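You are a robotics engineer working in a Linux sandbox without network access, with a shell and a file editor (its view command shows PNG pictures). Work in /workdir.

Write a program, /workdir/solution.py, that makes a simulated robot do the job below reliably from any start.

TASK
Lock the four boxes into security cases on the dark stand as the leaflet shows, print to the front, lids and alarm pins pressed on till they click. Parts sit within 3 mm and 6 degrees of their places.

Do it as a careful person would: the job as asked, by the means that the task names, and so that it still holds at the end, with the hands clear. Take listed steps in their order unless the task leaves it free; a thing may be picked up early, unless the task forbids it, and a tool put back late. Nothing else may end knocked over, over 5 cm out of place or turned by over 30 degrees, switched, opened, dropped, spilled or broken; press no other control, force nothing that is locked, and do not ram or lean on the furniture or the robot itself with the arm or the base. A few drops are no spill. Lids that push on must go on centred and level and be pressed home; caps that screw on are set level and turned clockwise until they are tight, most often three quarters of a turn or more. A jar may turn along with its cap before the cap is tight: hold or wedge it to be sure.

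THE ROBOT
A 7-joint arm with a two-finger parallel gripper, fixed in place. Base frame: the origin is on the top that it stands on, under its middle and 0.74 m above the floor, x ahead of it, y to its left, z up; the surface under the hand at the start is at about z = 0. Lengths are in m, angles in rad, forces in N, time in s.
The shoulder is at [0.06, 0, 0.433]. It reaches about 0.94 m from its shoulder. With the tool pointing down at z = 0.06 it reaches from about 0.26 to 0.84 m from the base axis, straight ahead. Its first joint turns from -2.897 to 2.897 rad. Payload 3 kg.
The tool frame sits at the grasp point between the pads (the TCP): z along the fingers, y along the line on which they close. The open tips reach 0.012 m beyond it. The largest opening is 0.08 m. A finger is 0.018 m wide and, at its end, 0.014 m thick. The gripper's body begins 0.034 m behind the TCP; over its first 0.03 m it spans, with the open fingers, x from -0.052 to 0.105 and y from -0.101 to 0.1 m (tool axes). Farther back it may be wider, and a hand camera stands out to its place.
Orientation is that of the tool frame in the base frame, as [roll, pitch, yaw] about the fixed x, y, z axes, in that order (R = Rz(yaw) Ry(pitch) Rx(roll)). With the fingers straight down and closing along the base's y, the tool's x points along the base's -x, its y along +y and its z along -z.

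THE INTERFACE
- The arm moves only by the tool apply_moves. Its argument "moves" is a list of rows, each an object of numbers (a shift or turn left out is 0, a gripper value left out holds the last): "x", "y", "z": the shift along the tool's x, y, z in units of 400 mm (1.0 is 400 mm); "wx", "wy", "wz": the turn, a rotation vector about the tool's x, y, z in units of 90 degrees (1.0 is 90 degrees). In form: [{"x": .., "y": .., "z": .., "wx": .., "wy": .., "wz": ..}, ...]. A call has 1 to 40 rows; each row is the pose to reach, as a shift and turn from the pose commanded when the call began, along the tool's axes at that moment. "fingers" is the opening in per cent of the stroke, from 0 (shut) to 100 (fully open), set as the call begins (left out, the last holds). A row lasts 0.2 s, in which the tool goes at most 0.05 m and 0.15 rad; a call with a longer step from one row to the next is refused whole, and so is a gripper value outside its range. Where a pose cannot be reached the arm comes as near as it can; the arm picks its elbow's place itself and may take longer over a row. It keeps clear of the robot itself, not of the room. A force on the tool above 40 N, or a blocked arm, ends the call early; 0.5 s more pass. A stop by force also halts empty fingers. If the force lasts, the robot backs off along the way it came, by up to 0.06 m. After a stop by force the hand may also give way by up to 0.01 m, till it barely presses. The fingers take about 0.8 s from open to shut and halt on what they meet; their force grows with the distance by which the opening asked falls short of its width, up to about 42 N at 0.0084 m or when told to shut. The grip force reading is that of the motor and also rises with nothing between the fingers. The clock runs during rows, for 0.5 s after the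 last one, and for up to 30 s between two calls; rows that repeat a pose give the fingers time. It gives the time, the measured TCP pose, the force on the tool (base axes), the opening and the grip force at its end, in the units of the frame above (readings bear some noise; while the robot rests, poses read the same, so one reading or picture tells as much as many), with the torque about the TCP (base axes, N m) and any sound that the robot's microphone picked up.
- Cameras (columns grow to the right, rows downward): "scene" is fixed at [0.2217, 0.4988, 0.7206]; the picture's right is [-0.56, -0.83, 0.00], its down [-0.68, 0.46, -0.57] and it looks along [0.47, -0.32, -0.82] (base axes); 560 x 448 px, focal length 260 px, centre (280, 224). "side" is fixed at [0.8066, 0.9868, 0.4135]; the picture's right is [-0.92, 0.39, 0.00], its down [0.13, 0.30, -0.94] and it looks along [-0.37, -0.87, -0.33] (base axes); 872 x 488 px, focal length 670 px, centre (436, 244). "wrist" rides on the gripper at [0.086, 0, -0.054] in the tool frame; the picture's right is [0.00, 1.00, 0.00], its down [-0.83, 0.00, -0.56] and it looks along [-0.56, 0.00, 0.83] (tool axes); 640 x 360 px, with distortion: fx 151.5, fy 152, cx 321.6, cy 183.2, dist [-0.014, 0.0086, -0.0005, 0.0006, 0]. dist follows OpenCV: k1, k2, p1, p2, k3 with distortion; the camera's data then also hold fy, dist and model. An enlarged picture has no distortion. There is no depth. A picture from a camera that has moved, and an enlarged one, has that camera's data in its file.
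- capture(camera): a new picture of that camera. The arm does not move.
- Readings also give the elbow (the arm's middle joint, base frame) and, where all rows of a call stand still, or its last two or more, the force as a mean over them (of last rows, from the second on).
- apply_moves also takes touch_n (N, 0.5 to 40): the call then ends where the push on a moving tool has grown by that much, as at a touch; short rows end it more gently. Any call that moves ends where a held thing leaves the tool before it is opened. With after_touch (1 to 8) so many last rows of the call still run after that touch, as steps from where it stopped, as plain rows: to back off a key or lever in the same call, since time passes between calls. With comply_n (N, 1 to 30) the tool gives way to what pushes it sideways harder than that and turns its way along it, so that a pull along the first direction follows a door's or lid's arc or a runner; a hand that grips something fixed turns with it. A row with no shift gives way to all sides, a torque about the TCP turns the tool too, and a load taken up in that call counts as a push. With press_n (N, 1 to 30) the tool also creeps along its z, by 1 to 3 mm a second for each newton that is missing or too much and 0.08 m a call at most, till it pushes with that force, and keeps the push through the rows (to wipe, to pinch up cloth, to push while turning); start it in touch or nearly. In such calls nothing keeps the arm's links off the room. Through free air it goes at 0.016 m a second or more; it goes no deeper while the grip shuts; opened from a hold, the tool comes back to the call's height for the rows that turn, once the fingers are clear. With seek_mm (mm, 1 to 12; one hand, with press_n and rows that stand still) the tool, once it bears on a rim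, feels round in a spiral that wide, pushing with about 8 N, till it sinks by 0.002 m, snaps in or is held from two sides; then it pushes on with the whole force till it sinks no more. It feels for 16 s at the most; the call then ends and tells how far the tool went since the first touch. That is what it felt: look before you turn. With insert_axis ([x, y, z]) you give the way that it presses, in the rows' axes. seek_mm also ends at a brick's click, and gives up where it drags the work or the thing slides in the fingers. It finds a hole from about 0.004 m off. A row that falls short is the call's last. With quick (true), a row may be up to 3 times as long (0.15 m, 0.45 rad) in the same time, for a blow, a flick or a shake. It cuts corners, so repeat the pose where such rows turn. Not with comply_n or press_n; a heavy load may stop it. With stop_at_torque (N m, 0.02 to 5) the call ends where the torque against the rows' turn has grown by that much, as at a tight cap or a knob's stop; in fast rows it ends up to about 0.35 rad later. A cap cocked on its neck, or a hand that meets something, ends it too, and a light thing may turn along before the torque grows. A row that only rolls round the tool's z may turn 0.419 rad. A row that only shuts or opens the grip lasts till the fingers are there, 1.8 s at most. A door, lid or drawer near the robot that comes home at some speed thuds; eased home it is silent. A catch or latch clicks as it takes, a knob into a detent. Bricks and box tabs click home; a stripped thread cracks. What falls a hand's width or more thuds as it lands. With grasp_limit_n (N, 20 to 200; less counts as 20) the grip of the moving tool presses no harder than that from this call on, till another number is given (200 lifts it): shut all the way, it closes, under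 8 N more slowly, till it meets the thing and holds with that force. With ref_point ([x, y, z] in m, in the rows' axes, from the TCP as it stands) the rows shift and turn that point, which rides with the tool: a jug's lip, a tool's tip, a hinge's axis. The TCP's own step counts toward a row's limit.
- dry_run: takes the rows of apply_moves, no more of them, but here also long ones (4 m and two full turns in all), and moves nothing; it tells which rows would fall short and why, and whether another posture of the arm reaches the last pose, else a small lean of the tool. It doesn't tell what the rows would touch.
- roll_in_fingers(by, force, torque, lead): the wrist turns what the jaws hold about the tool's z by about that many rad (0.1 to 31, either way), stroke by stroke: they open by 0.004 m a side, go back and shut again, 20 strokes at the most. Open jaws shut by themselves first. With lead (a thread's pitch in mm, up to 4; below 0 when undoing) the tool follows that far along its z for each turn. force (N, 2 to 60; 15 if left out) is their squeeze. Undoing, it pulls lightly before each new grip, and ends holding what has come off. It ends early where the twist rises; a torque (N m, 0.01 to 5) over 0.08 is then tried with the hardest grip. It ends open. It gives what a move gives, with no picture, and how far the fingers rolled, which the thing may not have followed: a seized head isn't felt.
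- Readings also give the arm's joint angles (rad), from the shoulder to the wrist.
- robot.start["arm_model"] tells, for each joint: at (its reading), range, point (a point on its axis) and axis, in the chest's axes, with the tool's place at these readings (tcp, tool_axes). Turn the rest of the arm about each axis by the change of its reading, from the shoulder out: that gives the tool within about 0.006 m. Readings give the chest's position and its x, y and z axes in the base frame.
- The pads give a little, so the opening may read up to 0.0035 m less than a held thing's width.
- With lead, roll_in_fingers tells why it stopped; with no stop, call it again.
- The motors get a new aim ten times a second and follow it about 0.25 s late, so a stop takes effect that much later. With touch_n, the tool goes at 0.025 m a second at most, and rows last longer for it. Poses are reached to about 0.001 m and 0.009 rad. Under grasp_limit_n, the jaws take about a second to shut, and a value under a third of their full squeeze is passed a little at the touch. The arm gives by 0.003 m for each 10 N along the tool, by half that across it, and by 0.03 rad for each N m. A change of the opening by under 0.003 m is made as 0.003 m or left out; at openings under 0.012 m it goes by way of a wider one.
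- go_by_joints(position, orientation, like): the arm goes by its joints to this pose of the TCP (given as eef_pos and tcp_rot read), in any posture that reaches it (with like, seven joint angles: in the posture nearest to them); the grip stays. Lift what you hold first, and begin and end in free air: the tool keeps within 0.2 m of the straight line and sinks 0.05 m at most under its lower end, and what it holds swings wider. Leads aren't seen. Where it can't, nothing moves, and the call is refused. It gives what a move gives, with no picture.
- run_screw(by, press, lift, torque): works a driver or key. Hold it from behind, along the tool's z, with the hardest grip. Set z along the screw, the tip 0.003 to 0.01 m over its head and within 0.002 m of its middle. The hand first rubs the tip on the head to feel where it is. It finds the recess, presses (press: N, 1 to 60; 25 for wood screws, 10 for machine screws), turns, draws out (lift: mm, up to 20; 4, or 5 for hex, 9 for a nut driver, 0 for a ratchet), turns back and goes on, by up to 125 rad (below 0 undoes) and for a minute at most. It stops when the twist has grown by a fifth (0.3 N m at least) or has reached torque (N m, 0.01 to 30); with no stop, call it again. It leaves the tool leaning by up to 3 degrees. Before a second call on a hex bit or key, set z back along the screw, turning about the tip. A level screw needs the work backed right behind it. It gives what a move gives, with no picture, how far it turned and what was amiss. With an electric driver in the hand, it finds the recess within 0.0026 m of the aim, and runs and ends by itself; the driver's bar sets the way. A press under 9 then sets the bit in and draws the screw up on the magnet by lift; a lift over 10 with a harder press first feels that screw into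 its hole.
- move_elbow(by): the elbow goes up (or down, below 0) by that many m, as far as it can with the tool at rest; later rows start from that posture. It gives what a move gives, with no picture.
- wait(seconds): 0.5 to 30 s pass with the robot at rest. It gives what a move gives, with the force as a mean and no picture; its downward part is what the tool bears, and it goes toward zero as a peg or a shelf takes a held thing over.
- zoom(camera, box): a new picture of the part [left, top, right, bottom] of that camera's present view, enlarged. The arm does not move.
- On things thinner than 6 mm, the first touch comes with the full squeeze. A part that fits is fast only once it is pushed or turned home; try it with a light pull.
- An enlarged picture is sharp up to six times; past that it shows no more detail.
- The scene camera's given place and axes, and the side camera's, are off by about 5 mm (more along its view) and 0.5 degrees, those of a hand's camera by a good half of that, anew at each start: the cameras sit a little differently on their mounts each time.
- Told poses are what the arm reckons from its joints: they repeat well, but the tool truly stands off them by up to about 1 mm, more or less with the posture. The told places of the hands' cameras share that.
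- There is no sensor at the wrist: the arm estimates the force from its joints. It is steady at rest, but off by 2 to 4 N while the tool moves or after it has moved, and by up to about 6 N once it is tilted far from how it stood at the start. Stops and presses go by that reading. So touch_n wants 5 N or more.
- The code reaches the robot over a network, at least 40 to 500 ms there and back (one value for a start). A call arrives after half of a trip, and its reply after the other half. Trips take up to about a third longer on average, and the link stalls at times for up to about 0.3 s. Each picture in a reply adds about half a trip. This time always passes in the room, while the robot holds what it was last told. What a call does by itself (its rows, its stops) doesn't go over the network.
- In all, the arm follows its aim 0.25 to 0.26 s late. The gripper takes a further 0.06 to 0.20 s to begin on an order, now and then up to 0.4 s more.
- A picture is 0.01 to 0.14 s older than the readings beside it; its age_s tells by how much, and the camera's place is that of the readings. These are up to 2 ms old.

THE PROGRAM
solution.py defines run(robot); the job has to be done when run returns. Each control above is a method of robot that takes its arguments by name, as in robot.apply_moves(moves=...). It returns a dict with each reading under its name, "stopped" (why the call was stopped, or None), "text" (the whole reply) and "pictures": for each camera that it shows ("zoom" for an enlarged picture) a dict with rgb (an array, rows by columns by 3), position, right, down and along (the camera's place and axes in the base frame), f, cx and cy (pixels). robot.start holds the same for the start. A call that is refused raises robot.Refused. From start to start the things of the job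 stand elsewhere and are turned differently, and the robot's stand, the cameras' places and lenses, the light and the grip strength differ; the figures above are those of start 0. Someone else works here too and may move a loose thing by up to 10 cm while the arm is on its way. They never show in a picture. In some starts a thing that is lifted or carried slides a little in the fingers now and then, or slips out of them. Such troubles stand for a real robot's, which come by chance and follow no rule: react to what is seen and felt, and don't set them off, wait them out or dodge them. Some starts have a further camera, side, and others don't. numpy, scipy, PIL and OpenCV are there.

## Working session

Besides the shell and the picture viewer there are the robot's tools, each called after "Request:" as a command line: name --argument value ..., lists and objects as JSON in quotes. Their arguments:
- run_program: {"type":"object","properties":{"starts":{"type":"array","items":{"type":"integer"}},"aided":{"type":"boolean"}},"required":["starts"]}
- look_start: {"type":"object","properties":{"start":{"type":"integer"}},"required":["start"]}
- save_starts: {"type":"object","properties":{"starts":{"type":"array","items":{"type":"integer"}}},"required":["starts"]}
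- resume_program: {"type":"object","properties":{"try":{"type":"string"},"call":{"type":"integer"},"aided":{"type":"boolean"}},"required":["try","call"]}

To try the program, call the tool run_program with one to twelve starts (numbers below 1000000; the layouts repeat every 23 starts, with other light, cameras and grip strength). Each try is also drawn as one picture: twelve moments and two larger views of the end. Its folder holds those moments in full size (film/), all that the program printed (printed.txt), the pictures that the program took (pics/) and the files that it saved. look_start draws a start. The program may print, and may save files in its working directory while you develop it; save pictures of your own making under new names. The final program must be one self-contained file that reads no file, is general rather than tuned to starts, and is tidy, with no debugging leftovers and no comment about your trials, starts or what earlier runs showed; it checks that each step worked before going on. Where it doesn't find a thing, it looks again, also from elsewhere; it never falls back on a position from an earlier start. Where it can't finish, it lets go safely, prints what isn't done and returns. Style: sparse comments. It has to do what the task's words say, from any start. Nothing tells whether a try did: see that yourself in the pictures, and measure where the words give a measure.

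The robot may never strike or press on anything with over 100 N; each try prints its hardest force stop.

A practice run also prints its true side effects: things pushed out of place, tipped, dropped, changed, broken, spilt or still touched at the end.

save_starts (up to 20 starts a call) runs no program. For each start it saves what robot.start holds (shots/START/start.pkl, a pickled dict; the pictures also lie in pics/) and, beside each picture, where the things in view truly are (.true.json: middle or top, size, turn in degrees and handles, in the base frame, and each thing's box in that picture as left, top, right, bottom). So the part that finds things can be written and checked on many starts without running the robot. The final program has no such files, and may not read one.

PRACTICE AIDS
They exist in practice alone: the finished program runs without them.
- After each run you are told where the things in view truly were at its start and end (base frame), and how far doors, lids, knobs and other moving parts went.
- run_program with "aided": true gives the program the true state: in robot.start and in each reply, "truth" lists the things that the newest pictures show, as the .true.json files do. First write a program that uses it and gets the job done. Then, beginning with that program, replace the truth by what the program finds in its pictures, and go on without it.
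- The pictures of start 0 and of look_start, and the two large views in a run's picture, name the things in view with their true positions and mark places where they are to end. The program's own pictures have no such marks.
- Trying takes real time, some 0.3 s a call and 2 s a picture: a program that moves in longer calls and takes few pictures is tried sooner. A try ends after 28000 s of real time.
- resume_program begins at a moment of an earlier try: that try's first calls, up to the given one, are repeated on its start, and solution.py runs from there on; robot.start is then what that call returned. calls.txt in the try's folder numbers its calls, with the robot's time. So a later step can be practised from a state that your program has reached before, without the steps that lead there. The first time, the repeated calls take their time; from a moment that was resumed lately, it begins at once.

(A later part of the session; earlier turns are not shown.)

```bash
cd /workdir; ls; wc -l src/*.py dev/*
```

```text
bak
dev
pics
runs
shots
solution.py
src
start0
tmp
   126 src/p1_geometry.py
   171 src/p2_things.py
   127 src/p3_arm.py
    77 src/p4_grips.py
   174 src/p5_sight.py
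   164 src/p6_hunt.py
   163 src/p7_motion.py
   296 src/p8_scene.py
   373 src/p9_job.py
    57 dev/P1.pkl
    21 dev/aided.py
     5 dev/build.sh
    16 dev/bx.py
    23 dev/cal.py
    24 dev/dd.py
    16 dev/dims.py
    42 dev/drops.py
     8 dev/dsheet.py
    43 dev/fake.py
     3 dev/fakes.sh
    97 dev/geo.py
    21 dev/h1.py
    30 dev/h2.py
    94 dev/harness.py
    13 dev/lay.py
    19 dev/lidtest.py
    36 dev/m1.py
    45 dev/m2.py
    17 dev/m3.py
    29 dev/m4.py
    20 dev/m5.py
     6 dev/main.py
     8 dev/pics.py
    24 dev/pk.py
    46 dev/plan_test.py
    11 dev/pn.py
    13 dev/s1.py
    17 dev/s2.py
    17 dev/sc.py
    16 dev/show.py
     9 dev/st.py
     3 dev/sum.sh
    11 dev/t10.py
    22 dev/t9.py
    25 dev/v1.py
    33 dev/v2.py
    28 dev/v3.py
     9 dev/view.py
  2648 total
```

```bash
cd /workdir; cat src/p1_geometry.py src/p2_things.py
```

```text
"""Locks the four boxes into security cases: cases, boxes, lids, pins, in the leaflet's order.

Things are found by fitting their edges in the pictures. In each thing's own frame x points to
the right as seen from the front, y to the back and z up. Lengths are in m.
"""
import contextlib
import itertools

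import cv2
import numpy as np
from scipy.spatial.transform import Rotation

X, Y, Z = np.eye(3)


class Trouble(Exception):
    """A step that did not work."""


# ---------------------------------------------------------------- geometry

def frame(shift=(0, 0, 0), turn=(0, 0, 0)):
    shift, turn = np.broadcast_arrays(np.asarray(shift, float), np.asarray(turn, float))
    T = np.zeros(shift.shape[:-1] + (4, 4))
    T[..., :3, :3] = Rotation.from_rotvec(turn.reshape(-1, 3).copy()).as_matrix().reshape(T[..., :3, :3].shape)
    T[..., :3, 3], T[..., 3, 3] = shift, 1
    return T


def axes(x, y, z, origin):
    T = np.zeros(np.shape(x)[:-1] + (4, 4))
    T[..., :3, :] = np.stack(np.broadcast_arrays(x, y, z, origin), -1)
    T[..., 3, 3] = 1
    return T


def inv(T):
    return np.linalg.inv(T)


def place(T, points):
    return points @ np.swapaxes(T[..., :3, :3], -1, -2) + (T[:3, 3] if T.ndim == 2 else T[..., None, :3, 3])


def raised(T, height):
    return frame(np.multiply.outer(height, Z)) @ T


def turn_of(T):
    return Rotation.from_matrix(T[:3, :3]).as_rotvec()


def yaw_of(T):
    return np.arctan2(T[1, 0] - T[0, 1], T[0, 0] + T[1, 1])


def apart(A, B):
    """Distance and angle between two poses."""
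    return np.linalg.norm(A[:3, 3] - B[:3, 3]), np.linalg.norm(turn_of(inv(A) @ B))


def dot(a, b):
    return (a * b).sum(-1)


def unit(v):
    return v / np.maximum(np.linalg.norm(v, axis=-1, keepdims=True), 1e-12)


class Blocks:
    """Oriented boxes, each a centre frame and half sizes."""

    def __init__(self, T, half):
        self.T, self.half = T, half

    @staticmethod
    def of(*bounds):
        b = np.reshape(bounds, (-1, 3, 2)).astype(float)
        return Blocks(frame(b.mean(2)), (b[..., 1] - b[..., 0]) / 2)

    @staticmethod
    def join(many):
        many = [Blocks.of(), *many]
        return Blocks(np.concatenate([b.T for b in many]), np.concatenate([b.half for b in many]))

    def at(self, T):
        return Blocks(T[..., None, :, :] @ self.T, self.half)

    def corners(self):
        return place(self.T, self.half[:, None] * np.array(list(itertools.product((-1, 1), repeat=3)))).reshape(-1, 3)

    def near(self, points, reach):
        keep = self.distances(points.reshape(-1, 3)).min(0) < reach
        return Blocks(self.T[keep], self.half[keep])

    def distances(self, points):
        """Signed distance of each point (..., 3) from each box."""
        local = np.einsum('...ni,...nij->...nj', points[..., None, :] - self.T[..., :3, 3], self.T[..., :3, :3])
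        out = np.abs(local) - self.half
        return np.linalg.norm(np.maximum(out, 0), axis=-1) + np.minimum(out.max(-1), 0)

    def gap(self, other):
        """Least gap between these boxes (in any number of poses) and the others, by separating axes."""
        M = inv(self.T)[..., None, :, :] @ other.T
        R, t = M[..., :3, :3], M[..., :3, 3, None]
        Q, a, b = np.abs(R), self.half[..., None, :, None], other.half[:, None, :]
        p, q = [1, 2, 0], [2, 0, 1]
        own = (np.abs(t) - a)[..., 0] - (Q * b).sum(-1)
        theirs = np.abs((R * t).sum(-2)) - (Q * a).sum(-2) - other.half
        crossed = (np.abs(t[..., q, :] * R[..., p, :] - t[..., p, :] * R[..., q, :])
                   - a[..., p, :] * Q[..., q, :] - a[..., q, :] * Q[..., p, :]
                   - b[..., p] * Q[..., q] - b[..., q] * Q[..., p])
        crossed = np.where(Q < .99, crossed / np.sqrt(np.maximum(1 - Q ** 2, .01)), -1)
        gaps = np.maximum(np.maximum(own, theirs).max(-1), crossed.max((-1, -2)))
        return gaps.min((-1, -2), initial=1)

    def hide(self, eye, points, slack=.0003):
        """Which points lie behind a box as seen from the eye."""
        back = inv(self.T)
        start = place(back, eye[None])
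        way = place(back, points) - start
        way[np.abs(way) < 1e-9] = 1e-9
        half = self.half[:, None] - slack
        t0, t1 = (-half - start) / way, (half - start) / way
        enter, leave = np.minimum(t0, t1).max(-1), np.maximum(t0, t1).min(-1)
        return ((enter < leave) & (enter < 1) & (leave > 0)).any(0)


# ---------------------------------------------------------------- the things

WALL, FLOOR, TAB, TAB_HALF, HOLE_OUT, CAP, PLUG = .003, .004, .022, .01, .011, .014, .007
STAND_TOP, POCKET_FLOOR = .026, .008
HEAD, HEAD_RADIUS, SHANK, SHANK_RADIUS = .0155, .0094, .0315, .0022
HALVES = {'tall': (.025, .02, .102), 'wide': (.041, .017, .07)}
ROWS, COLUMNS = {'wide': -.04, 'tall': .04}, (-.07, .055)


def ring(x0, x1, y0, y1, z):
    corners = [(x0, y0, z), (x1, y0, z), (x1, y1, z), (x0, y1, z)]
    return list(zip(corners, corners[1:] + corners[:1]))


def uprights(x0, x1, y0, y1, z0, z1):
    return [((x, y, z0), (x, y, z1)) for x in (x0, x1) for y in (y0, y1)]


def cuboid(*b):
    return ring(*b[:5]) + ring(*b[:4], b[5]) + uprights(*b)


def circle(x, z, radius, n=16):
    a = np.linspace(0, 2 * np.pi, n + 1)
    points = np.c_[x + radius * np.cos(a) / np.cos(np.pi / n), radius * np.sin(a) / np.cos(np.pi / n), z + 0 * a]
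    return list(zip(points, points[1:]))


class Kind:
    """A shape: edges that show, solids that hide, and a hull to keep clear of.

    Parts also have zones to grip (bounds, closing axes, depths of the fingertips), rests (directions that
    may point up when they are set down, best first), and some have rounds (cylinders whose outlines show),
    a hue in degrees, or pale patches of print.
    """

    def __init__(self, name, edges, solids, hull=None, zones=(), rests=(), rounds=(), hue=None, patches=None):
        self.name, self.zones, self.rests, self.rounds, self.hue, self.patches = name, zones, rests, rounds, hue, patches
        self.edges = np.reshape(edges, (-1, 2, 3)).astype(float)
        self.tops = self.edges[self.edges[..., 2].min(1) > self.edges[..., 2].max(initial=0) - (.0035 if rounds else .002)]
        self.solids = solids if isinstance(solids, Blocks) else Blocks.of(*solids)
        self.hull = Blocks.of(*hull) if hull else self.solids

    @staticmethod
    def group(members):
        """One shape made of (kind, pose) pairs."""
        whole = Kind(members[0][0].name, np.concatenate([place(T, kind.edges) for kind, T in members]),
                     Blocks.join([kind.solids.at(T) for kind, T in members]))
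        whole.tops = np.concatenate([place(T, kind.tops) for kind, T in members])
        return whole


def case_kind(size):
    a, b, h = HALVES[size]
    block, body = (a, a + TAB, -TAB_HALF, TAB_HALF, h - TAB, h - .0002), (-a, a, -b, b, 0, h)
    bar, u, v = .0033, a + .0003, b + .0003
    rim = [(-u, u, -v, bar - v), (-u, u, v - bar, v), (-u, bar - u, -v, v), (u - bar, u, -v, v)]
    posts = [(x, x + bar, y, y + bar, 0, h - WALL) for x in (-u, u - bar) for y in (-v, v - bar)]
    edges = cuboid(*block) + circle(a + HOLE_OUT, h, .0046) + [e for p in posts for e in uprights(*p)]
    for z in (h, h - WALL):
        edges += ring(-u, u, -v, v, z) + ring(bar - u, u - bar, bar - v, v - bar, z)
    dips = (.016, .012, .0095)
    zones = [(body, (0, 1, 2), dips), ((-a,) + block[1:], (0,), dips)]
    return Kind(size + ' case', edges, [block] + posts + [r + (h - WALL, h) for r in rim], [body, block], zones, (Z, X, Y, -Y))


def box_kind(size):
    a, b, h = np.array(HALVES[size]) - (.0045, .0045, .013)
    u, v = a - .0003, b - (.0005 if size == 'wide' else .0002)
    body, seen = (-a, a, -b, b, 0, h), (-u, u, -v, v, .0003, h - .0003)
    hue, *lines = {'tall': (268, (.012, .06, .0665), (.0165, .0495, .0565), (.01, .0165, .0215)),
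                   'wide': (212, (.0295, .0395, .047), (.0185, .0275, .0355), (.017, .0085, .016))}[size]
    patches = Blocks.of(*[(-w, w, -b - .002, .002 - b, z0, z1) for w, z0, z1 in lines], (-.016, .016, b - .002, b + .002, .007, .025))
    return Kind(size + ' box', cuboid(*seen), [seen], [body], [(body, (0, 1, 2), (.012, .0095))], (Z, X, -X, Y, -Y), hue=hue, patches=patches)


def lid_kind(size):
    a, b, _ = HALVES[size]
    cap, tab = (-a, a, -b, b, 0, CAP), (a, a + TAB, -TAB_HALF, TAB_HALF, 0, CAP)
    seen = (.0005 - a, a - .0005, .0005 - b, b - .0005, .0004, CAP - .0004)
    plug = (WALL - a, a - WALL, WALL - b, b - WALL, -PLUG, 0)
    edges = cuboid(*seen) + cuboid(*tab) + cuboid(*plug) + circle(a + HOLE_OUT, CAP, .0048) + circle(a + HOLE_OUT, 0, .003)
    zones = [(cap, (1,), (.012,)), (tab, (1,), (.012,)), ((-a,) + tab[1:], (0,), (.012,)), (plug[:5] + (CAP,), (2,), (.012,))]
    return Kind(size + ' lid', edges, [seen, tab, plug], [cap, tab, plug], zones, (Z, X))


def drum(radius, z0, z1):
    a, b = radius * np.cos(np.pi / 16), radius * np.sin(np.pi / 16) + .0003
    return [Blocks.of((-a, a, -b, b, z0, z1)).at(frame(turn=k * np.pi / 8 * Z)) for k in range(8)]


def pin_kind():
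    r, s, shoulder, flat = HEAD_RADIUS, SHANK_RADIUS, HEAD - .0032, .0061
    head, shank = (-r, r, -r, r, 0, HEAD), (-s, s, -s, s, -SHANK, 0)
    edges = circle(0, HEAD, flat) + circle(0, shoulder, r, 32) + circle(0, 0, r, 32)
    zones = [(head, (1,), (.0135, .016)), (head, (2,), (.0062,)), (shank[:5] + (-.002,), (1,), (.008, .004))]
    return Kind('pin', edges, Blocks.join(drum(r, 0, shoulder) + drum(flat, 0, HEAD)), [head, shank], zones, (Z, X),
                [(r, 0, shoulder), (s, .002 - SHANK, 0)], hue=0)


def pocketed(slab, pockets):
    """The solids of a slab with rows of pockets (x0, x1, y0, y1, floor) in it."""
    x0, x1, y0, y1, _, top = slab
    solids, done = [(*slab[:5], pockets[0][4])], y0
    for row in sorted({p[2:4] for p in pockets}):
        cuts = [x0, *sorted(x for p in pockets if p[2:4] == row for x in p[:2]), x1]
        solids += [(x0, x1, done, row[0], 0, top)] + [(*cuts[k:k + 2], row[0] - .001, row[1] + .001, 0, top) for k in range(0, len(cuts), 2)]
        done = row[1]
    return solids + [(x0, x1, done, y1, 0, top)]


def stand_kind():
    slab = (-.13, .13, -.075, .075, 0, STAND_TOP)
    edges, pockets = cuboid(*slab)[4:], []
    for (size, y), x in itertools.product(ROWS.items(), COLUMNS):
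        a, b = HALVES[size][0] + .00275, HALVES[size][1] + .00275
        pockets.append((x - a, x + a, y - b, y + b, POCKET_FLOOR))
        edges += ring(*pockets[-1][:4], STAND_TOP) + ring(x - a + .002, x + a - .002, y - b + .002, y + b - .002, STAND_TOP - .003)
    return Kind('stand', edges, pocketed(slab, pockets), [slab])


def tray_kind(name, slabs, parts):
    pockets = []
    for part, (x, y, _) in parts[:4]:
        a, b = part.hull.half[0, :2] + (-.0015 if part in LIDS.values() else .0025)
        pockets.append((x - a, x + a, y - b, y + b, .004))
    edges = [e for s in slabs for e in ring(*s[:4], s[5])] + [e for p in pockets for e in ring(*p[:4], slabs[0][5])]
    tray = Kind(name, edges, pocketed(slabs[0], pockets) + slabs[1:], slabs)
    tray.tops, tray.parts = tray.edges[:4 * len(slabs)], parts
    return tray


def leaflet_kind():
    lean = frame(turn=1.075 * X)
    board = Blocks.of((-.21, .21, 0, .3, -.004, 0)).at(lean)
    leaflet = Kind('leaflet', place(lean, np.array(ring(-.21, .21, 0, .3, 0))), board)
    leaflet.tops = leaflet.edges
    return leaflet


CASES, BOXES, LIDS = ({size: make(size) for size in HALVES} for make in (case_kind, box_kind, lid_kind))
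PIN, STAND, LEAFLET = pin_kind(), stand_kind(), leaflet_kind()
TRAYS = [
    tray_kind('box tray', [(-.106, .106, -.082, .068, 0, .016), (-.106, .106, -.128, -.082, 0, .037)],
              [(BOXES[s], (x, y, .004)) for s, y in ROWS.items() for x in (-.05, .05)]
              + [(PIN, (x, -.105, .037)) for x in (-.075, -.025, .025, .075)]),
    tray_kind('case tray', [(-.119, .119, -.07, .07, 0, .016)],
              [(CASES[s], (x, y, .004)) for s, y in ROWS.items() for x in (-.0735, .0515)]),
    tray_kind('lid tray', [(-.12, .12, -.065, .065, 0, .012)],
              [(LIDS[s], (x, y, .012)) for s, y in ROWS.items() for x in (-.0735, .0515)]),
]


class Thing:
    """Something on the table, with its pose and the thing that it sits in."""

    def __init__(self, kind, T, seat=None):
        self.kind, self.T, self.seat = kind, T, seat
        self.fitted = self.lost = self.stray = False
        self.troubles = 0

    def within(self, other):
        return self is other or (self.seat is not None and self.seat.within(other))

    def middle(self):
        return place(self.T, self.kind.hull.T[0, :3, 3])

    def root(self):
        return self if self.seat is None else self.seat.root()
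```

```bash
cd /workdir; cat src/p3_arm.py src/p4_grips.py src/p5_sight.py
```

```text
# ---------------------------------------------------------------- the arm's shape

SHOULDER = np.array([.06, 0, .433])
UPPER, KNEE, FORE, WRIST, REACH = .316, .0825, .384, .088, .207
LIMITS = np.array([[-2.862, 2.862], [-1.727, 1.727], [-2.862, 2.862], [.55, 3.036],
                   [-2.862, 2.862], [-.575, 3.124], [-3.647, 2.076]])
TIP, PAD_BACK, PAD_HALF, STROKE = .012, -.0045, .009, .08
CAMERA = frame((.092, 0, -.064), -.597 * Y)
STALK = frame((.056, 0, -.081), -.42 * Y)
HAND = Blocks.join([
    Blocks.of((-.019, .019, -.103, .103, -.06, -.034), (-.023, .023, -.103, .106, -.125, -.06),
              (-.032, .032, -.045, .045, -.11, -.075), (-.053, -.03, -.017, .017, -.081, -.043),
              (-.04, .04, -.09, .045, -.14, -.108)),
    Blocks.of((-.013, .013, -.013, .013, -.013, .013)).at(CAMERA),
    Blocks.of((-.035, .035, -.005, .005, -.005, .005)).at(STALK)])
HAND_FRONT = Blocks(HAND.T[:2], HAND.half[:2])
TABLE = Blocks.of((-2, 2, -2, 2, -.1, 0))
MOUNT = Blocks.of((-.2, .14, -.125, .22, 0, .1), (-.09, .125, -.095, .095, .1, .115), (-.19, -.11, .13, .21, 0, 1.2))
TRUNK = np.array([[.06, 0, z, r] for z, r in ((.12, .072), (.16, .068), (.2, .063), (.24, .06), (.28, .06),
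                                              (.32, .06), (.36, .06), (.4, .06))] + [[0, 0, .13, .09]])


def fingers(width):
    """The two fingers at the given openings, in the tool frame."""
    part = Blocks.of((-PAD_HALF, PAD_HALF, 0, .0145, PAD_BACK, TIP), (-.0105, .0105, .008, .021, -.018, PAD_BACK),
                     (-.0105, .0105, .012, .027, -.034, -.018))
    side = frame(np.multiply.outer(width, Y / 2))[..., None, :, :] @ part.T
    return Blocks(np.concatenate([side, frame(turn=np.pi * Z) @ side], -3), np.tile(part.half, (2, 1)))


def forward(q):
    """Tool pose, balls round the outer links and balls round the shoulder, for joint angles (..., 7)."""
    c, s = np.cos(q)[..., None], np.sin(q)[..., None]
    c, s = np.moveaxis(c, -2, 0), np.moveaxis(s, -2, 0)
    a2 = c[0] * Y - s[0] * X
    a3 = s[1] * (c[0] * X + s[0] * Y) + c[1] * Z
    a4 = c[2] * a2 + s[2] * np.cross(a3, a2)
    ahead = np.cross(a4, a3)
    a5 = c[3] * a3 + s[3] * ahead
    a6 = c[4] * a4 + s[4] * np.cross(a5, a4)
    across = np.cross(a6, a5)
    z, out = c[5] * a5 + s[5] * across, s[5] * a5 - c[5] * across
    x = -c[6] * out - s[6] * np.cross(z, out)
    elbow = SHOULDER + UPPER * a3 + KNEE * ahead
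    wrist = elbow + FORE * a5 - KNEE * np.cross(a4, a5)
    flange = wrist + WRIST * out

    def balls(*items):
        return np.stack([np.concatenate([p, np.full(p.shape[:-1] + (1,), r)], -1) for p, r in items], -2)

    outer = balls((wrist, .05), (wrist + .075 * a6, .05), (wrist - .08 * a5 + .085 * a6, .03),
                  (wrist - .15 * a5 + .07 * a6, .035), (wrist - .23 * a5, .058), (wrist + .045 * out, .05),
                  (flange - .045 * z, .045), (flange, .046), (flange + .055 * z, .046),
                  (elbow + .05 * a4, .06), (elbow - .05 * a4, .06), (SHOULDER + .19 * a3, .06))
    inner = balls((SHOULDER + .065 * a2, .06), (SHOULDER - .065 * a2, .06), (SHOULDER - .04 * a2 - .06 * Z, .06),
                  (SHOULDER + .04 * a2 + .06 * a3, .06))
    return axes(x, np.cross(z, x), z, flange + REACH * z), outer, inner


def postures(T, step=.16):
    """Joint angles (..., n, 7) along all self-motions that give the tool poses T; NaN where there are none."""
    last, bend, flip = (g.ravel() for g in np.meshgrid(np.arange(LIMITS[6, 0] + .1, LIMITS[6, 1], step), (1, -1), (1, -1)))
    x, y, z, tcp = (T[..., None, :3, k] for k in range(4))
    out = np.sin(last)[:, None] * y - np.cos(last)[:, None] * x
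    span = tcp - REACH * z - WRIST * out - SHOULDER
    k0, k1 = UPPER * FORE - KNEE ** 2, KNEE * (UPPER + FORE)
    with np.errstate(invalid='ignore'):
        q4 = np.arctan2(k1, k0) + np.arccos((dot(span, span) - UPPER ** 2 - FORE ** 2 - 2 * KNEE ** 2) / 2 / np.hypot(k0, k1))
        c4, s4 = np.cos(q4)[..., None], np.sin(q4)[..., None]
        along, aside = FORE + UPPER * c4 + KNEE * s4, KNEE * c4 - UPPER * s4 - KNEE
        q6 = np.arctan2(dot(span, out), dot(span, z)) + bend * np.arccos(along[..., 0] / np.hypot(dot(span, out), dot(span, z)))
        q6 = (q6 + 2) % (2 * np.pi) - 2
        a5 = np.cos(q6)[..., None] * z + np.sin(q6)[..., None] * out
        side = (span - along * a5) / aside
        a3, a4, a6 = c4 * a5 - s4 * side, np.cross(a5, side), np.cross(out, z)
        q1, q2 = np.arctan2(flip * a3[..., 1], flip * a3[..., 0]), flip * np.arccos(a3[..., 2])
    a2 = np.cos(q1)[..., None] * Y - np.sin(q1)[..., None] * X
    q3 = np.arctan2(dot(np.cross(a2, a4), a3), dot(a2, a4))
    q5 = np.arctan2(dot(np.cross(a4, a6), a5), dot(a4, a6))
    return np.stack([q1, q2, q3, q4, q5, q6, last + 0 * q1], -1)


def track(T, q):
    """The posture for the tool pose T that the arm comes to from q with the least motion, or None."""
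    for _ in range(25):
        poses = forward(q + 1e-5 * np.eye(8, 7, -1))[0]
        errors = np.c_[(T - poses)[:, :3, 3], .3 * Rotation.from_matrix((T @ inv(poses))[:, :3, :3]).as_rotvec()]
        if np.linalg.norm(errors[0]) < 1e-4:
            return q
        J = (errors[0] - errors[1:]).T / 1e-5
        give = J * (np.minimum(q - LIMITS[:, 0], LIMITS[:, 1] - q) / .1).clip(.02, 1)
        q = (q + give.T @ np.linalg.solve(J @ give.T + 1e-4 * np.eye(6), errors[0])).clip(*LIMITS.T)
    return None


def arm_gaps(q, room):
    """Gap between the arm's links and the room, and between hand or forearm and the robot's own trunk."""
    T, outer, inner = forward(q)
    to_room = (room.distances(outer[..., :3]) - outer[..., 3:]).min((-1, -2), initial=1)
    trunk = np.concatenate([np.broadcast_to(TRUNK, q.shape[:-1] + TRUNK.shape), inner], -2)
    fore = outer[..., :9, None, :]
    links = np.linalg.norm(fore[..., :3] - trunk[..., None, :, :3], axis=-1) - fore[..., 3] - trunk[..., None, :, 3]
    hand = HAND.distances(place(inv(T), trunk[..., :3])) - trunk[..., 3:]
    return to_room, np.minimum(links.min((-1, -2)), hand.min((-1, -2)))


def squeeze(gap, least, ample):
    """Cost of a tight gap: 0 when ample, 1 at the least that is allowed, infinite below."""
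    return np.where(gap >= least, (np.maximum(ample - gap, 0) / (ample - least)) ** 2, np.inf)


def best_posture(T, room):
    """For runs of tool poses (n, m, 4, 4): the cost and the joint angles of the easiest posture along each."""
    q = postures(T)
    slack = np.nan_to_num(np.minimum(q - LIMITS[:, 0], LIMITS[:, 1] - q), nan=-1)
    cost = 1.5 * squeeze(slack, .03, np.array([.4, .3, .4, .2, .5, .35, .4])).sum(-1)
    cost += np.nan_to_num(q ** 2) @ [.01, 0, .1, 0, .1, 0, 0]
    cost = cost.max(1) + np.nan_to_num(np.ptp(q, axis=1)).max(-1) ** 2 * .15
    rank = np.argsort(cost, 1)[:, :14]
    cost, q = np.take_along_axis(cost, rank, 1), np.take_along_axis(np.swapaxes(q, 1, 2), rank[..., None, None], 1)
    fine = np.isfinite(cost)
    to_room, to_self = arm_gaps(q[fine], room)
    cost[fine] += (squeeze(to_room, .01, .04) + squeeze(to_self, .012, .04)).max(1)
    pick, rows = cost.argmin(1), np.arange(len(cost))
    return cost[rows, pick], q[rows, pick]


# ---------------------------------------------------------------- choosing a grip

def face_grips(kind, bounds, closing, dips, face):
    """Tool poses, widths and costs for fingers that reach over one face of a zone."""
    low, high = np.reshape(bounds, (3, 2)).T
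    size, across, topmost = high - low, np.cross(closing, face), face[2] > .5
    room = max(np.abs(across) @ size / 2 - PAD_HALF, 0)
    offsets = np.linspace(-room, room, 2 * int(room / (.008 if topmost else .016) + .6) + 1) if room > .004 else [0]
    tilts = np.radians(np.arange(-56, 57, 7) if topmost else np.arange(-54, 55, 9))
    middle, width = (low + high) / 2 + face * size / 2, closing @ size
    for side, tilt, offset, dip in itertools.product((1, -1), tilts, offsets, dips):
        z, y = np.sin(tilt) * across - np.cos(tilt) * face, side * closing
        tcp = middle + offset * across + (TIP * np.cos(tilt) + PAD_HALF * abs(np.sin(tilt)) - dip) * face
        x = np.cross(y, z)
        cost = ((dips[0] - dip) * 60 + max(width - .06, 0) * 40 + .3 * (not topmost)
                + (.15 * (1 - x[0]) if kind is not PIN else 1. * (dips[0] < .01)))
        yield axes(x, y, z, tcp), width, cost


class Grips:
    """Ways to set the hand on a part: tool poses in the part's frame, with width, opening and cost."""

    def __init__(self, kind, found, play):
        self.kind = kind
        self.T, self.width, self.cost = (np.array(column) for column in zip(*found))
        self.opening = np.minimum(self.width + play, STROKE)

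    @staticmethod
    def holding(kind):
        faces = (Z, X, -Z) if kind is PIN else (Z, X, Y, -X, -Y, -Z)
        found = [grip for bounds, closings, dips in kind.zones for k in closings for face in faces
                 if not face[k] and bounds[2 * k + 1] - bounds[2 * k] < STROKE - .006
                 for grip in face_grips(kind, bounds, np.eye(3)[k], dips, face)]
        T, width, _ = (np.array(column) for column in zip(*found))
        own = np.minimum(fingers(width + .002).at(T).gap(kind.hull) + .004, HAND.at(T).gap(kind.hull))
        return Grips(kind, itertools.compress(found, own > .004), .012)

    @staticmethod
    def pressing(kind):
        """Shut fingertips on the middle of the part's top."""
        top, found = 2 * kind.hull.half[0, 2] * Z, []
        for yaw, tilt in itertools.product(np.arange(24) * np.pi / 12, np.radians(np.arange(-42, 43, 7))):
            T = frame(turn=yaw * Z) @ frame(turn=(np.pi + tilt) * Y)
            T[:3, 3] = top - place(T, np.array([PAD_HALF * np.sign(round(-T[2, 0], 3)), 0, TIP]))
            found.append((T, 0, 0))
        return Grips(kind, found, 0)

    def rate(self, T, rise, room, most, handicap=0, count=3000):
        """For each grip that costs under the most: its cost on the part at T, the tool's pose and the posture."""
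        spins = 1 if self.kind is not PIN else 18 if most < 1.5 and T[2, 2] > .99 else 40
        tools = (T @ frame(turn=np.outer(np.arange(spins), 2 * np.pi / spins * Z)))[None] @ self.T[:, None]
        tilt = np.arccos(np.clip(-tools[..., 2, 2], -1, 1))
        lever = np.cross(tools[..., :3, 3] - place(T, self.kind.hull.T[0, :3, 3]), tools[..., :3, 1])[..., 2]
        cost = (tilt ** 2 + (lever / .05) ** 2 + 3 * np.maximum(-tools[..., 2, 0] - .3, 0)) / 2 + squeeze(1.15 - tilt, 0, .15)
        prior, q = (self.cost + handicap)[:, None] + cost, np.zeros(cost.shape + (7,))

        def cheapest(n):
            cost[(cost + prior >= most) | (cost + prior > np.sort(cost + prior, None)[:n][-1])] = np.inf
            return np.isfinite(cost)

        if (tried := cheapest(4 * count)).any():
            cost[tried] += hand_cost(tools[tried], self.opening[tried.nonzero()[0]], room)
        if (tried := cheapest(count)).any():
            extra, run = best_posture(raised(tools[tried][:, None], np.array([0, rise])), room)
            overhung = np.isinf(hand_cost(raised(tools[tried], .025), self.opening[tried.nonzero()[0]], room))
            cost[tried], q[tried] = np.where(overhung, np.inf, cost[tried] + extra), run[:, 0]
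        best = np.arange(len(cost)), cost.argmin(1)
        return cost[best], tools[best], q[best]


def hand_cost(T, opening, room):
    """Cost of the hand's nearness to the room, for tool poses T."""
    body = HAND.at(T).gap(room.near(T[..., :3, 3], .19))
    tips = fingers(opening + 0 * body).at(T).gap(room.near(T[..., :3, 3], .08))
    return squeeze(body, .003, .012) + .3 * squeeze(tips, .0008, .0015)


# ---------------------------------------------------------------- fitting edges in pictures

class View:
    """An enlarged, hence undistorted, picture, with the pose of its camera and where the hand was."""

    def __init__(self, picture, correction=np.eye(4), hand=Blocks.of()):
        u, _, v = np.linalg.svd(np.c_[picture['right'], picture['down'], picture['along']])
        self.T = axes(*(u @ v).T, picture['position']) @ correction
        self.rgb, self.f, self.hand = picture['rgb'], picture['f'], hand
        self.centre = np.array([picture['cx'], picture['cy']]) - .5
        self.image = cv2.GaussianBlur(np.sqrt(self.rgb.astype(np.float32) + 12), (0, 0), .9)
        self.field, self.noise = edge_field(self.image)

    def pixels(self, local):
        return self.centre + self.f * local[..., :2] / np.maximum(local[..., 2:], 1e-3)

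    def project(self, T, points):
        return self.pixels(place(inv(self.T) @ T, points))

    def holds(self, uv, margin=4):
        return ((uv > margin) & (uv < np.array(self.rgb.shape[1::-1]) - 1 - margin)).all(-1)

    def edges_near(self, uv, along, reach):
        """The likeliest edge across each point: its offset in pixels, and a weight."""
        normal, steps = along @ [[0, 1], [-1, 0]], np.arange(-reach - 1, reach + 1.01, .5)
        line = uv[:, None] + steps[:, None] * normal[:, None]
        profile = np.mean([read(self.image, line + k * along[:, None], cv2.INTER_CUBIC) for k in (-3, -1.5, 0, 1.5, 3)], 0)
        slope = np.linalg.norm(profile[:, 2:] - profile[:, :-2], axis=2) / self.noise
        before, at, after, steps = slope[:, :-2], slope[:, 1:-1], slope[:, 2:], steps[2:-2]
        merit = ((at >= after) & (at > before)) * at / (at + 4) * np.exp(-(steps / reach) ** 2)
        k = np.arange(len(uv)), merit.argmax(1)
        between = (before[k] - after[k]) / np.minimum(before[k] - 2 * at[k] + after[k], -1e-6) / 4
        return steps[k[1]] + between.clip(-.5, .5), normal, (merit[k] > 0) * at[k] ** 2 / (at[k] ** 2 + 9)


def read(image, uv, how=cv2.INTER_LINEAR):
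    table = uv.reshape(len(uv), -1, 2).astype(np.float32)
    return cv2.remap(image, table, None, how, borderMode=cv2.BORDER_REPLICATE).reshape(uv.shape[:-1] + (-1,))


def edge_field(image):
    """Edge directions as vectors at the doubled angle, of a length up to 1, and the level of the grain."""
    gy, gx = np.gradient(image, axis=(0, 1))
    tensor = cv2.GaussianBlur(np.dstack([dot(gx, gx) - dot(gy, gy), 2 * dot(gx, gy), dot(gx, gx) + dot(gy, gy)]), (0, 0), .7)
    noise = max(np.sqrt(np.quantile(tensor[..., 2], .35)), .012)
    return tensor[..., :2] / (tensor[..., 2:] + 9 * noise ** 2), noise


def doubled(along):
    return np.stack([along[..., 1] ** 2 - along[..., 0] ** 2, -2 * along[..., 0] * along[..., 1]], -1)


def dots(edges, step):
    """Points along edges, and the edges' directions there."""
    run = edges[:, 1] - edges[:, 0]
    counts = np.maximum(np.linalg.norm(run, axis=1) // step, 1).astype(int)
    which = np.repeat(np.arange(len(edges)), counts)
    return edges[which, 0] + run[which] * np.concatenate([(np.arange(n) + .5) / n for n in counts])[:, None], unit(run[which])


def outline(kind, eye):
    side = unit(np.cross(Z, eye))
    limbs = [[z * Z + r * s * side for z in ends] for r, *ends in kind.rounds for s in (1, -1)]
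    return np.concatenate([kind.edges, np.reshape(limbs, (-1, 2, 3))])


class Sighting:
    """The edge points of a thing that a view should show."""

    def __init__(self, view, kind, T, hiders):
        eye = place(inv(T), view.T[:3, 3])
        self.step = max(.001, 4 * np.linalg.norm(eye) / view.f)
        points, ways = dots(outline(kind, eye), self.step)
        facing = ~kind.solids.hide(eye, points)
        seen = facing & view.holds(view.project(T, points)) & ~hiders.hide(view.T[:3, 3], place(T, points))
        self.view, self.points, self.ways = view, points[seen], ways[seen]
        self.share = seen.sum() / facing.sum() if seen.sum() >= 12 else 0

    def trace(self, T):
        uv = self.view.project(T, self.points)
        return uv, unit(self.view.project(T, self.points + 1e-4 * self.ways) - uv)

    def score(self, T):
        """How well the picture's edges lie along the thing's: near 0 by chance, 1 at best."""
        if not self.share:
            return 0
        uv, along = self.trace(T)
        return dot(read(self.view.field, uv), doubled(along)).mean()


def adjust(sightings, poses, sigma, x, reaches=(3, 2, 1.5)):
    """Refines the parameters x, where poses(x) gives a pose for each sighting and sigma their prior spread."""
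    for reach in reaches:
        rows = []
        nudged = [poses(x + dx) for dx in 1e-5 * np.eye(len(x))]
        for k, (s, T) in enumerate(zip(sightings, poses(x))):
            uv, along = s.trace(T)
            offset, normal, weight = s.view.edges_near(uv, along, reach)
            moved = s.view.project(np.array([n[k] for n in nudged]), s.points)
            rows.append((dot(moved - uv, normal).T / 1e-5, offset, weight))
        J, offset, weight = map(np.concatenate, zip(*rows))
        step = np.zeros(len(x))
        for _ in range(6):
            w = weight / (1 + ((J @ step - offset) / (.3 * reach)) ** 2) / 2
            step = np.linalg.solve(J.T @ (J * w[:, None]) + np.diag(sigma ** -2), J.T @ (w * offset) - x / sigma ** 2)
        x = x + step
    return x


def locate(view, kind, T, spread, hiders, pivot=None):
    """Best pose of a thing near T and its score; spread bounds the shifts and turns in the pivot's axes."""
    pivot, spread = T if pivot is None else pivot, np.array(spread)
    rest = inv(pivot) @ T

    def pose(x):
        return pivot @ frame(x[..., :3], x[..., 3:]) @ rest

    first = Sighting(view, kind, T, hiders)
    if not first.share:
        return T, 0
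    thin = slice(None, None, len(first.points) // 250 + 1)
    points, (uv, along) = first.points[thin], (a[thin] for a in first.trace(T))
    travel = np.linalg.norm(view.project(pose(np.diag(spread)), points) - uv, axis=-1).mean(1)
    grain = next(g for g in 2.5 * 1.15 ** np.arange(40) if np.prod(2 * (travel // g) + 1) < 5000)
    grid = [np.arange(-n, n + 1) * s / (n + .5) for n, s in zip(travel // grain, spread)]
    grid = np.stack(np.meshgrid(*grid), -1).reshape(-1, 6)
    field = cv2.GaussianBlur(view.field, (0, 0), .35 * grain)
    merit = dot(read(field, view.project(pose(grid), points)), doubled(along)).mean(1)
    found = []
    for _ in range(3):
        x = grid[merit.argmax()]
        merit[np.linalg.norm((grid - x) / spread * travel, axis=1) < 2.2 * grain] = -1
        sighting = Sighting(view, kind, pose(x), hiders)
        if sighting.share:
            x = adjust([sighting], lambda x: [pose(x)], spread / 2, x, (grain, 2, 1.5))
            found.append((pose(x), sighting.score(pose(x))))
    return max(found, key=lambda f: f[1], default=(T, 0))


def search(view, group, centre, radius, yaws, cell=.004):
    """Likely level poses of a group within the radius of the centre, best first."""
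    points, ways = dots(group.tops, 2.5 * cell)
    points, ways = points[np.abs(ways[:, 2]) < .3], ways[np.abs(ways[:, 2]) < .3]
    n, rim = int(radius / cell), int(np.linalg.norm(points[:, :2], axis=1).max() / cell) + 2
    ticks = np.arange(-n - rim, n + rim + 1) * cell
    ground = np.stack(np.broadcast_arrays(ticks[None] + centre[0], ticks[:, None] + centre[1], 0), -1)
    image = cv2.GaussianBlur(view.image, (0, 0), max(.3 * view.f * cell / np.linalg.norm(view.T[:3, 3] - centre), .3))
    levels, level_of = np.unique(np.round((points[:, 2] + centre[2]) / cell) * cell, return_inverse=True)
    fields = [edge_field(read(image, uv))[0] * view.holds(uv)[..., None]
              for uv in (view.project(np.eye(4), ground + level * Z) for level in levels)]
    found = []
    for yaw in yaws:
        T, total = frame(turn=yaw * Z), 0
        cells = np.round(place(T, points)[:, :2] / cell).astype(int) + rim
        for (i, j), way, level in zip(cells, doubled(place(T, ways)).astype(np.float32), level_of):
            total = total + fields[level][j:j + 2 * n + 1, i:i + 2 * n + 1] @ way
        j, i = np.unravel_index(total.argmax(), total.shape)
        found.append((total[j, i], frame(ground[j + rim, i + rim] + centre[2] * Z, yaw * Z)))
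    best = []
    for _, T in sorted(found, key=lambda f: -f[0]):
        if all(apart(T, B)[0] > .015 or apart(T, B)[1] > .3 for B in best):
            best.append(T)
    return best[:3]


def finger_marks(width):
    """The edges of the pads that the hand camera sees, in the tool frame."""
    near, far, back, tip = .0094, -.0079, PAD_BACK, .0107
    marks = np.array([((near, .0093, -.0035), (near, .0093, .009)), ((near, .01425, -.0035), (near, .01425, .009)),
                      ((near, .001, back), (near, .007, back)), ((far, .001, back), (far, .007, back)),
                      ((.008, .0081, back), (-.008, .0081, back)), ((near, .0098, tip), (near, .0132, tip))]) + width / 2 * Y
    return Kind('fingers', np.concatenate([marks, marks * (1, -1, 1)]), [])
```

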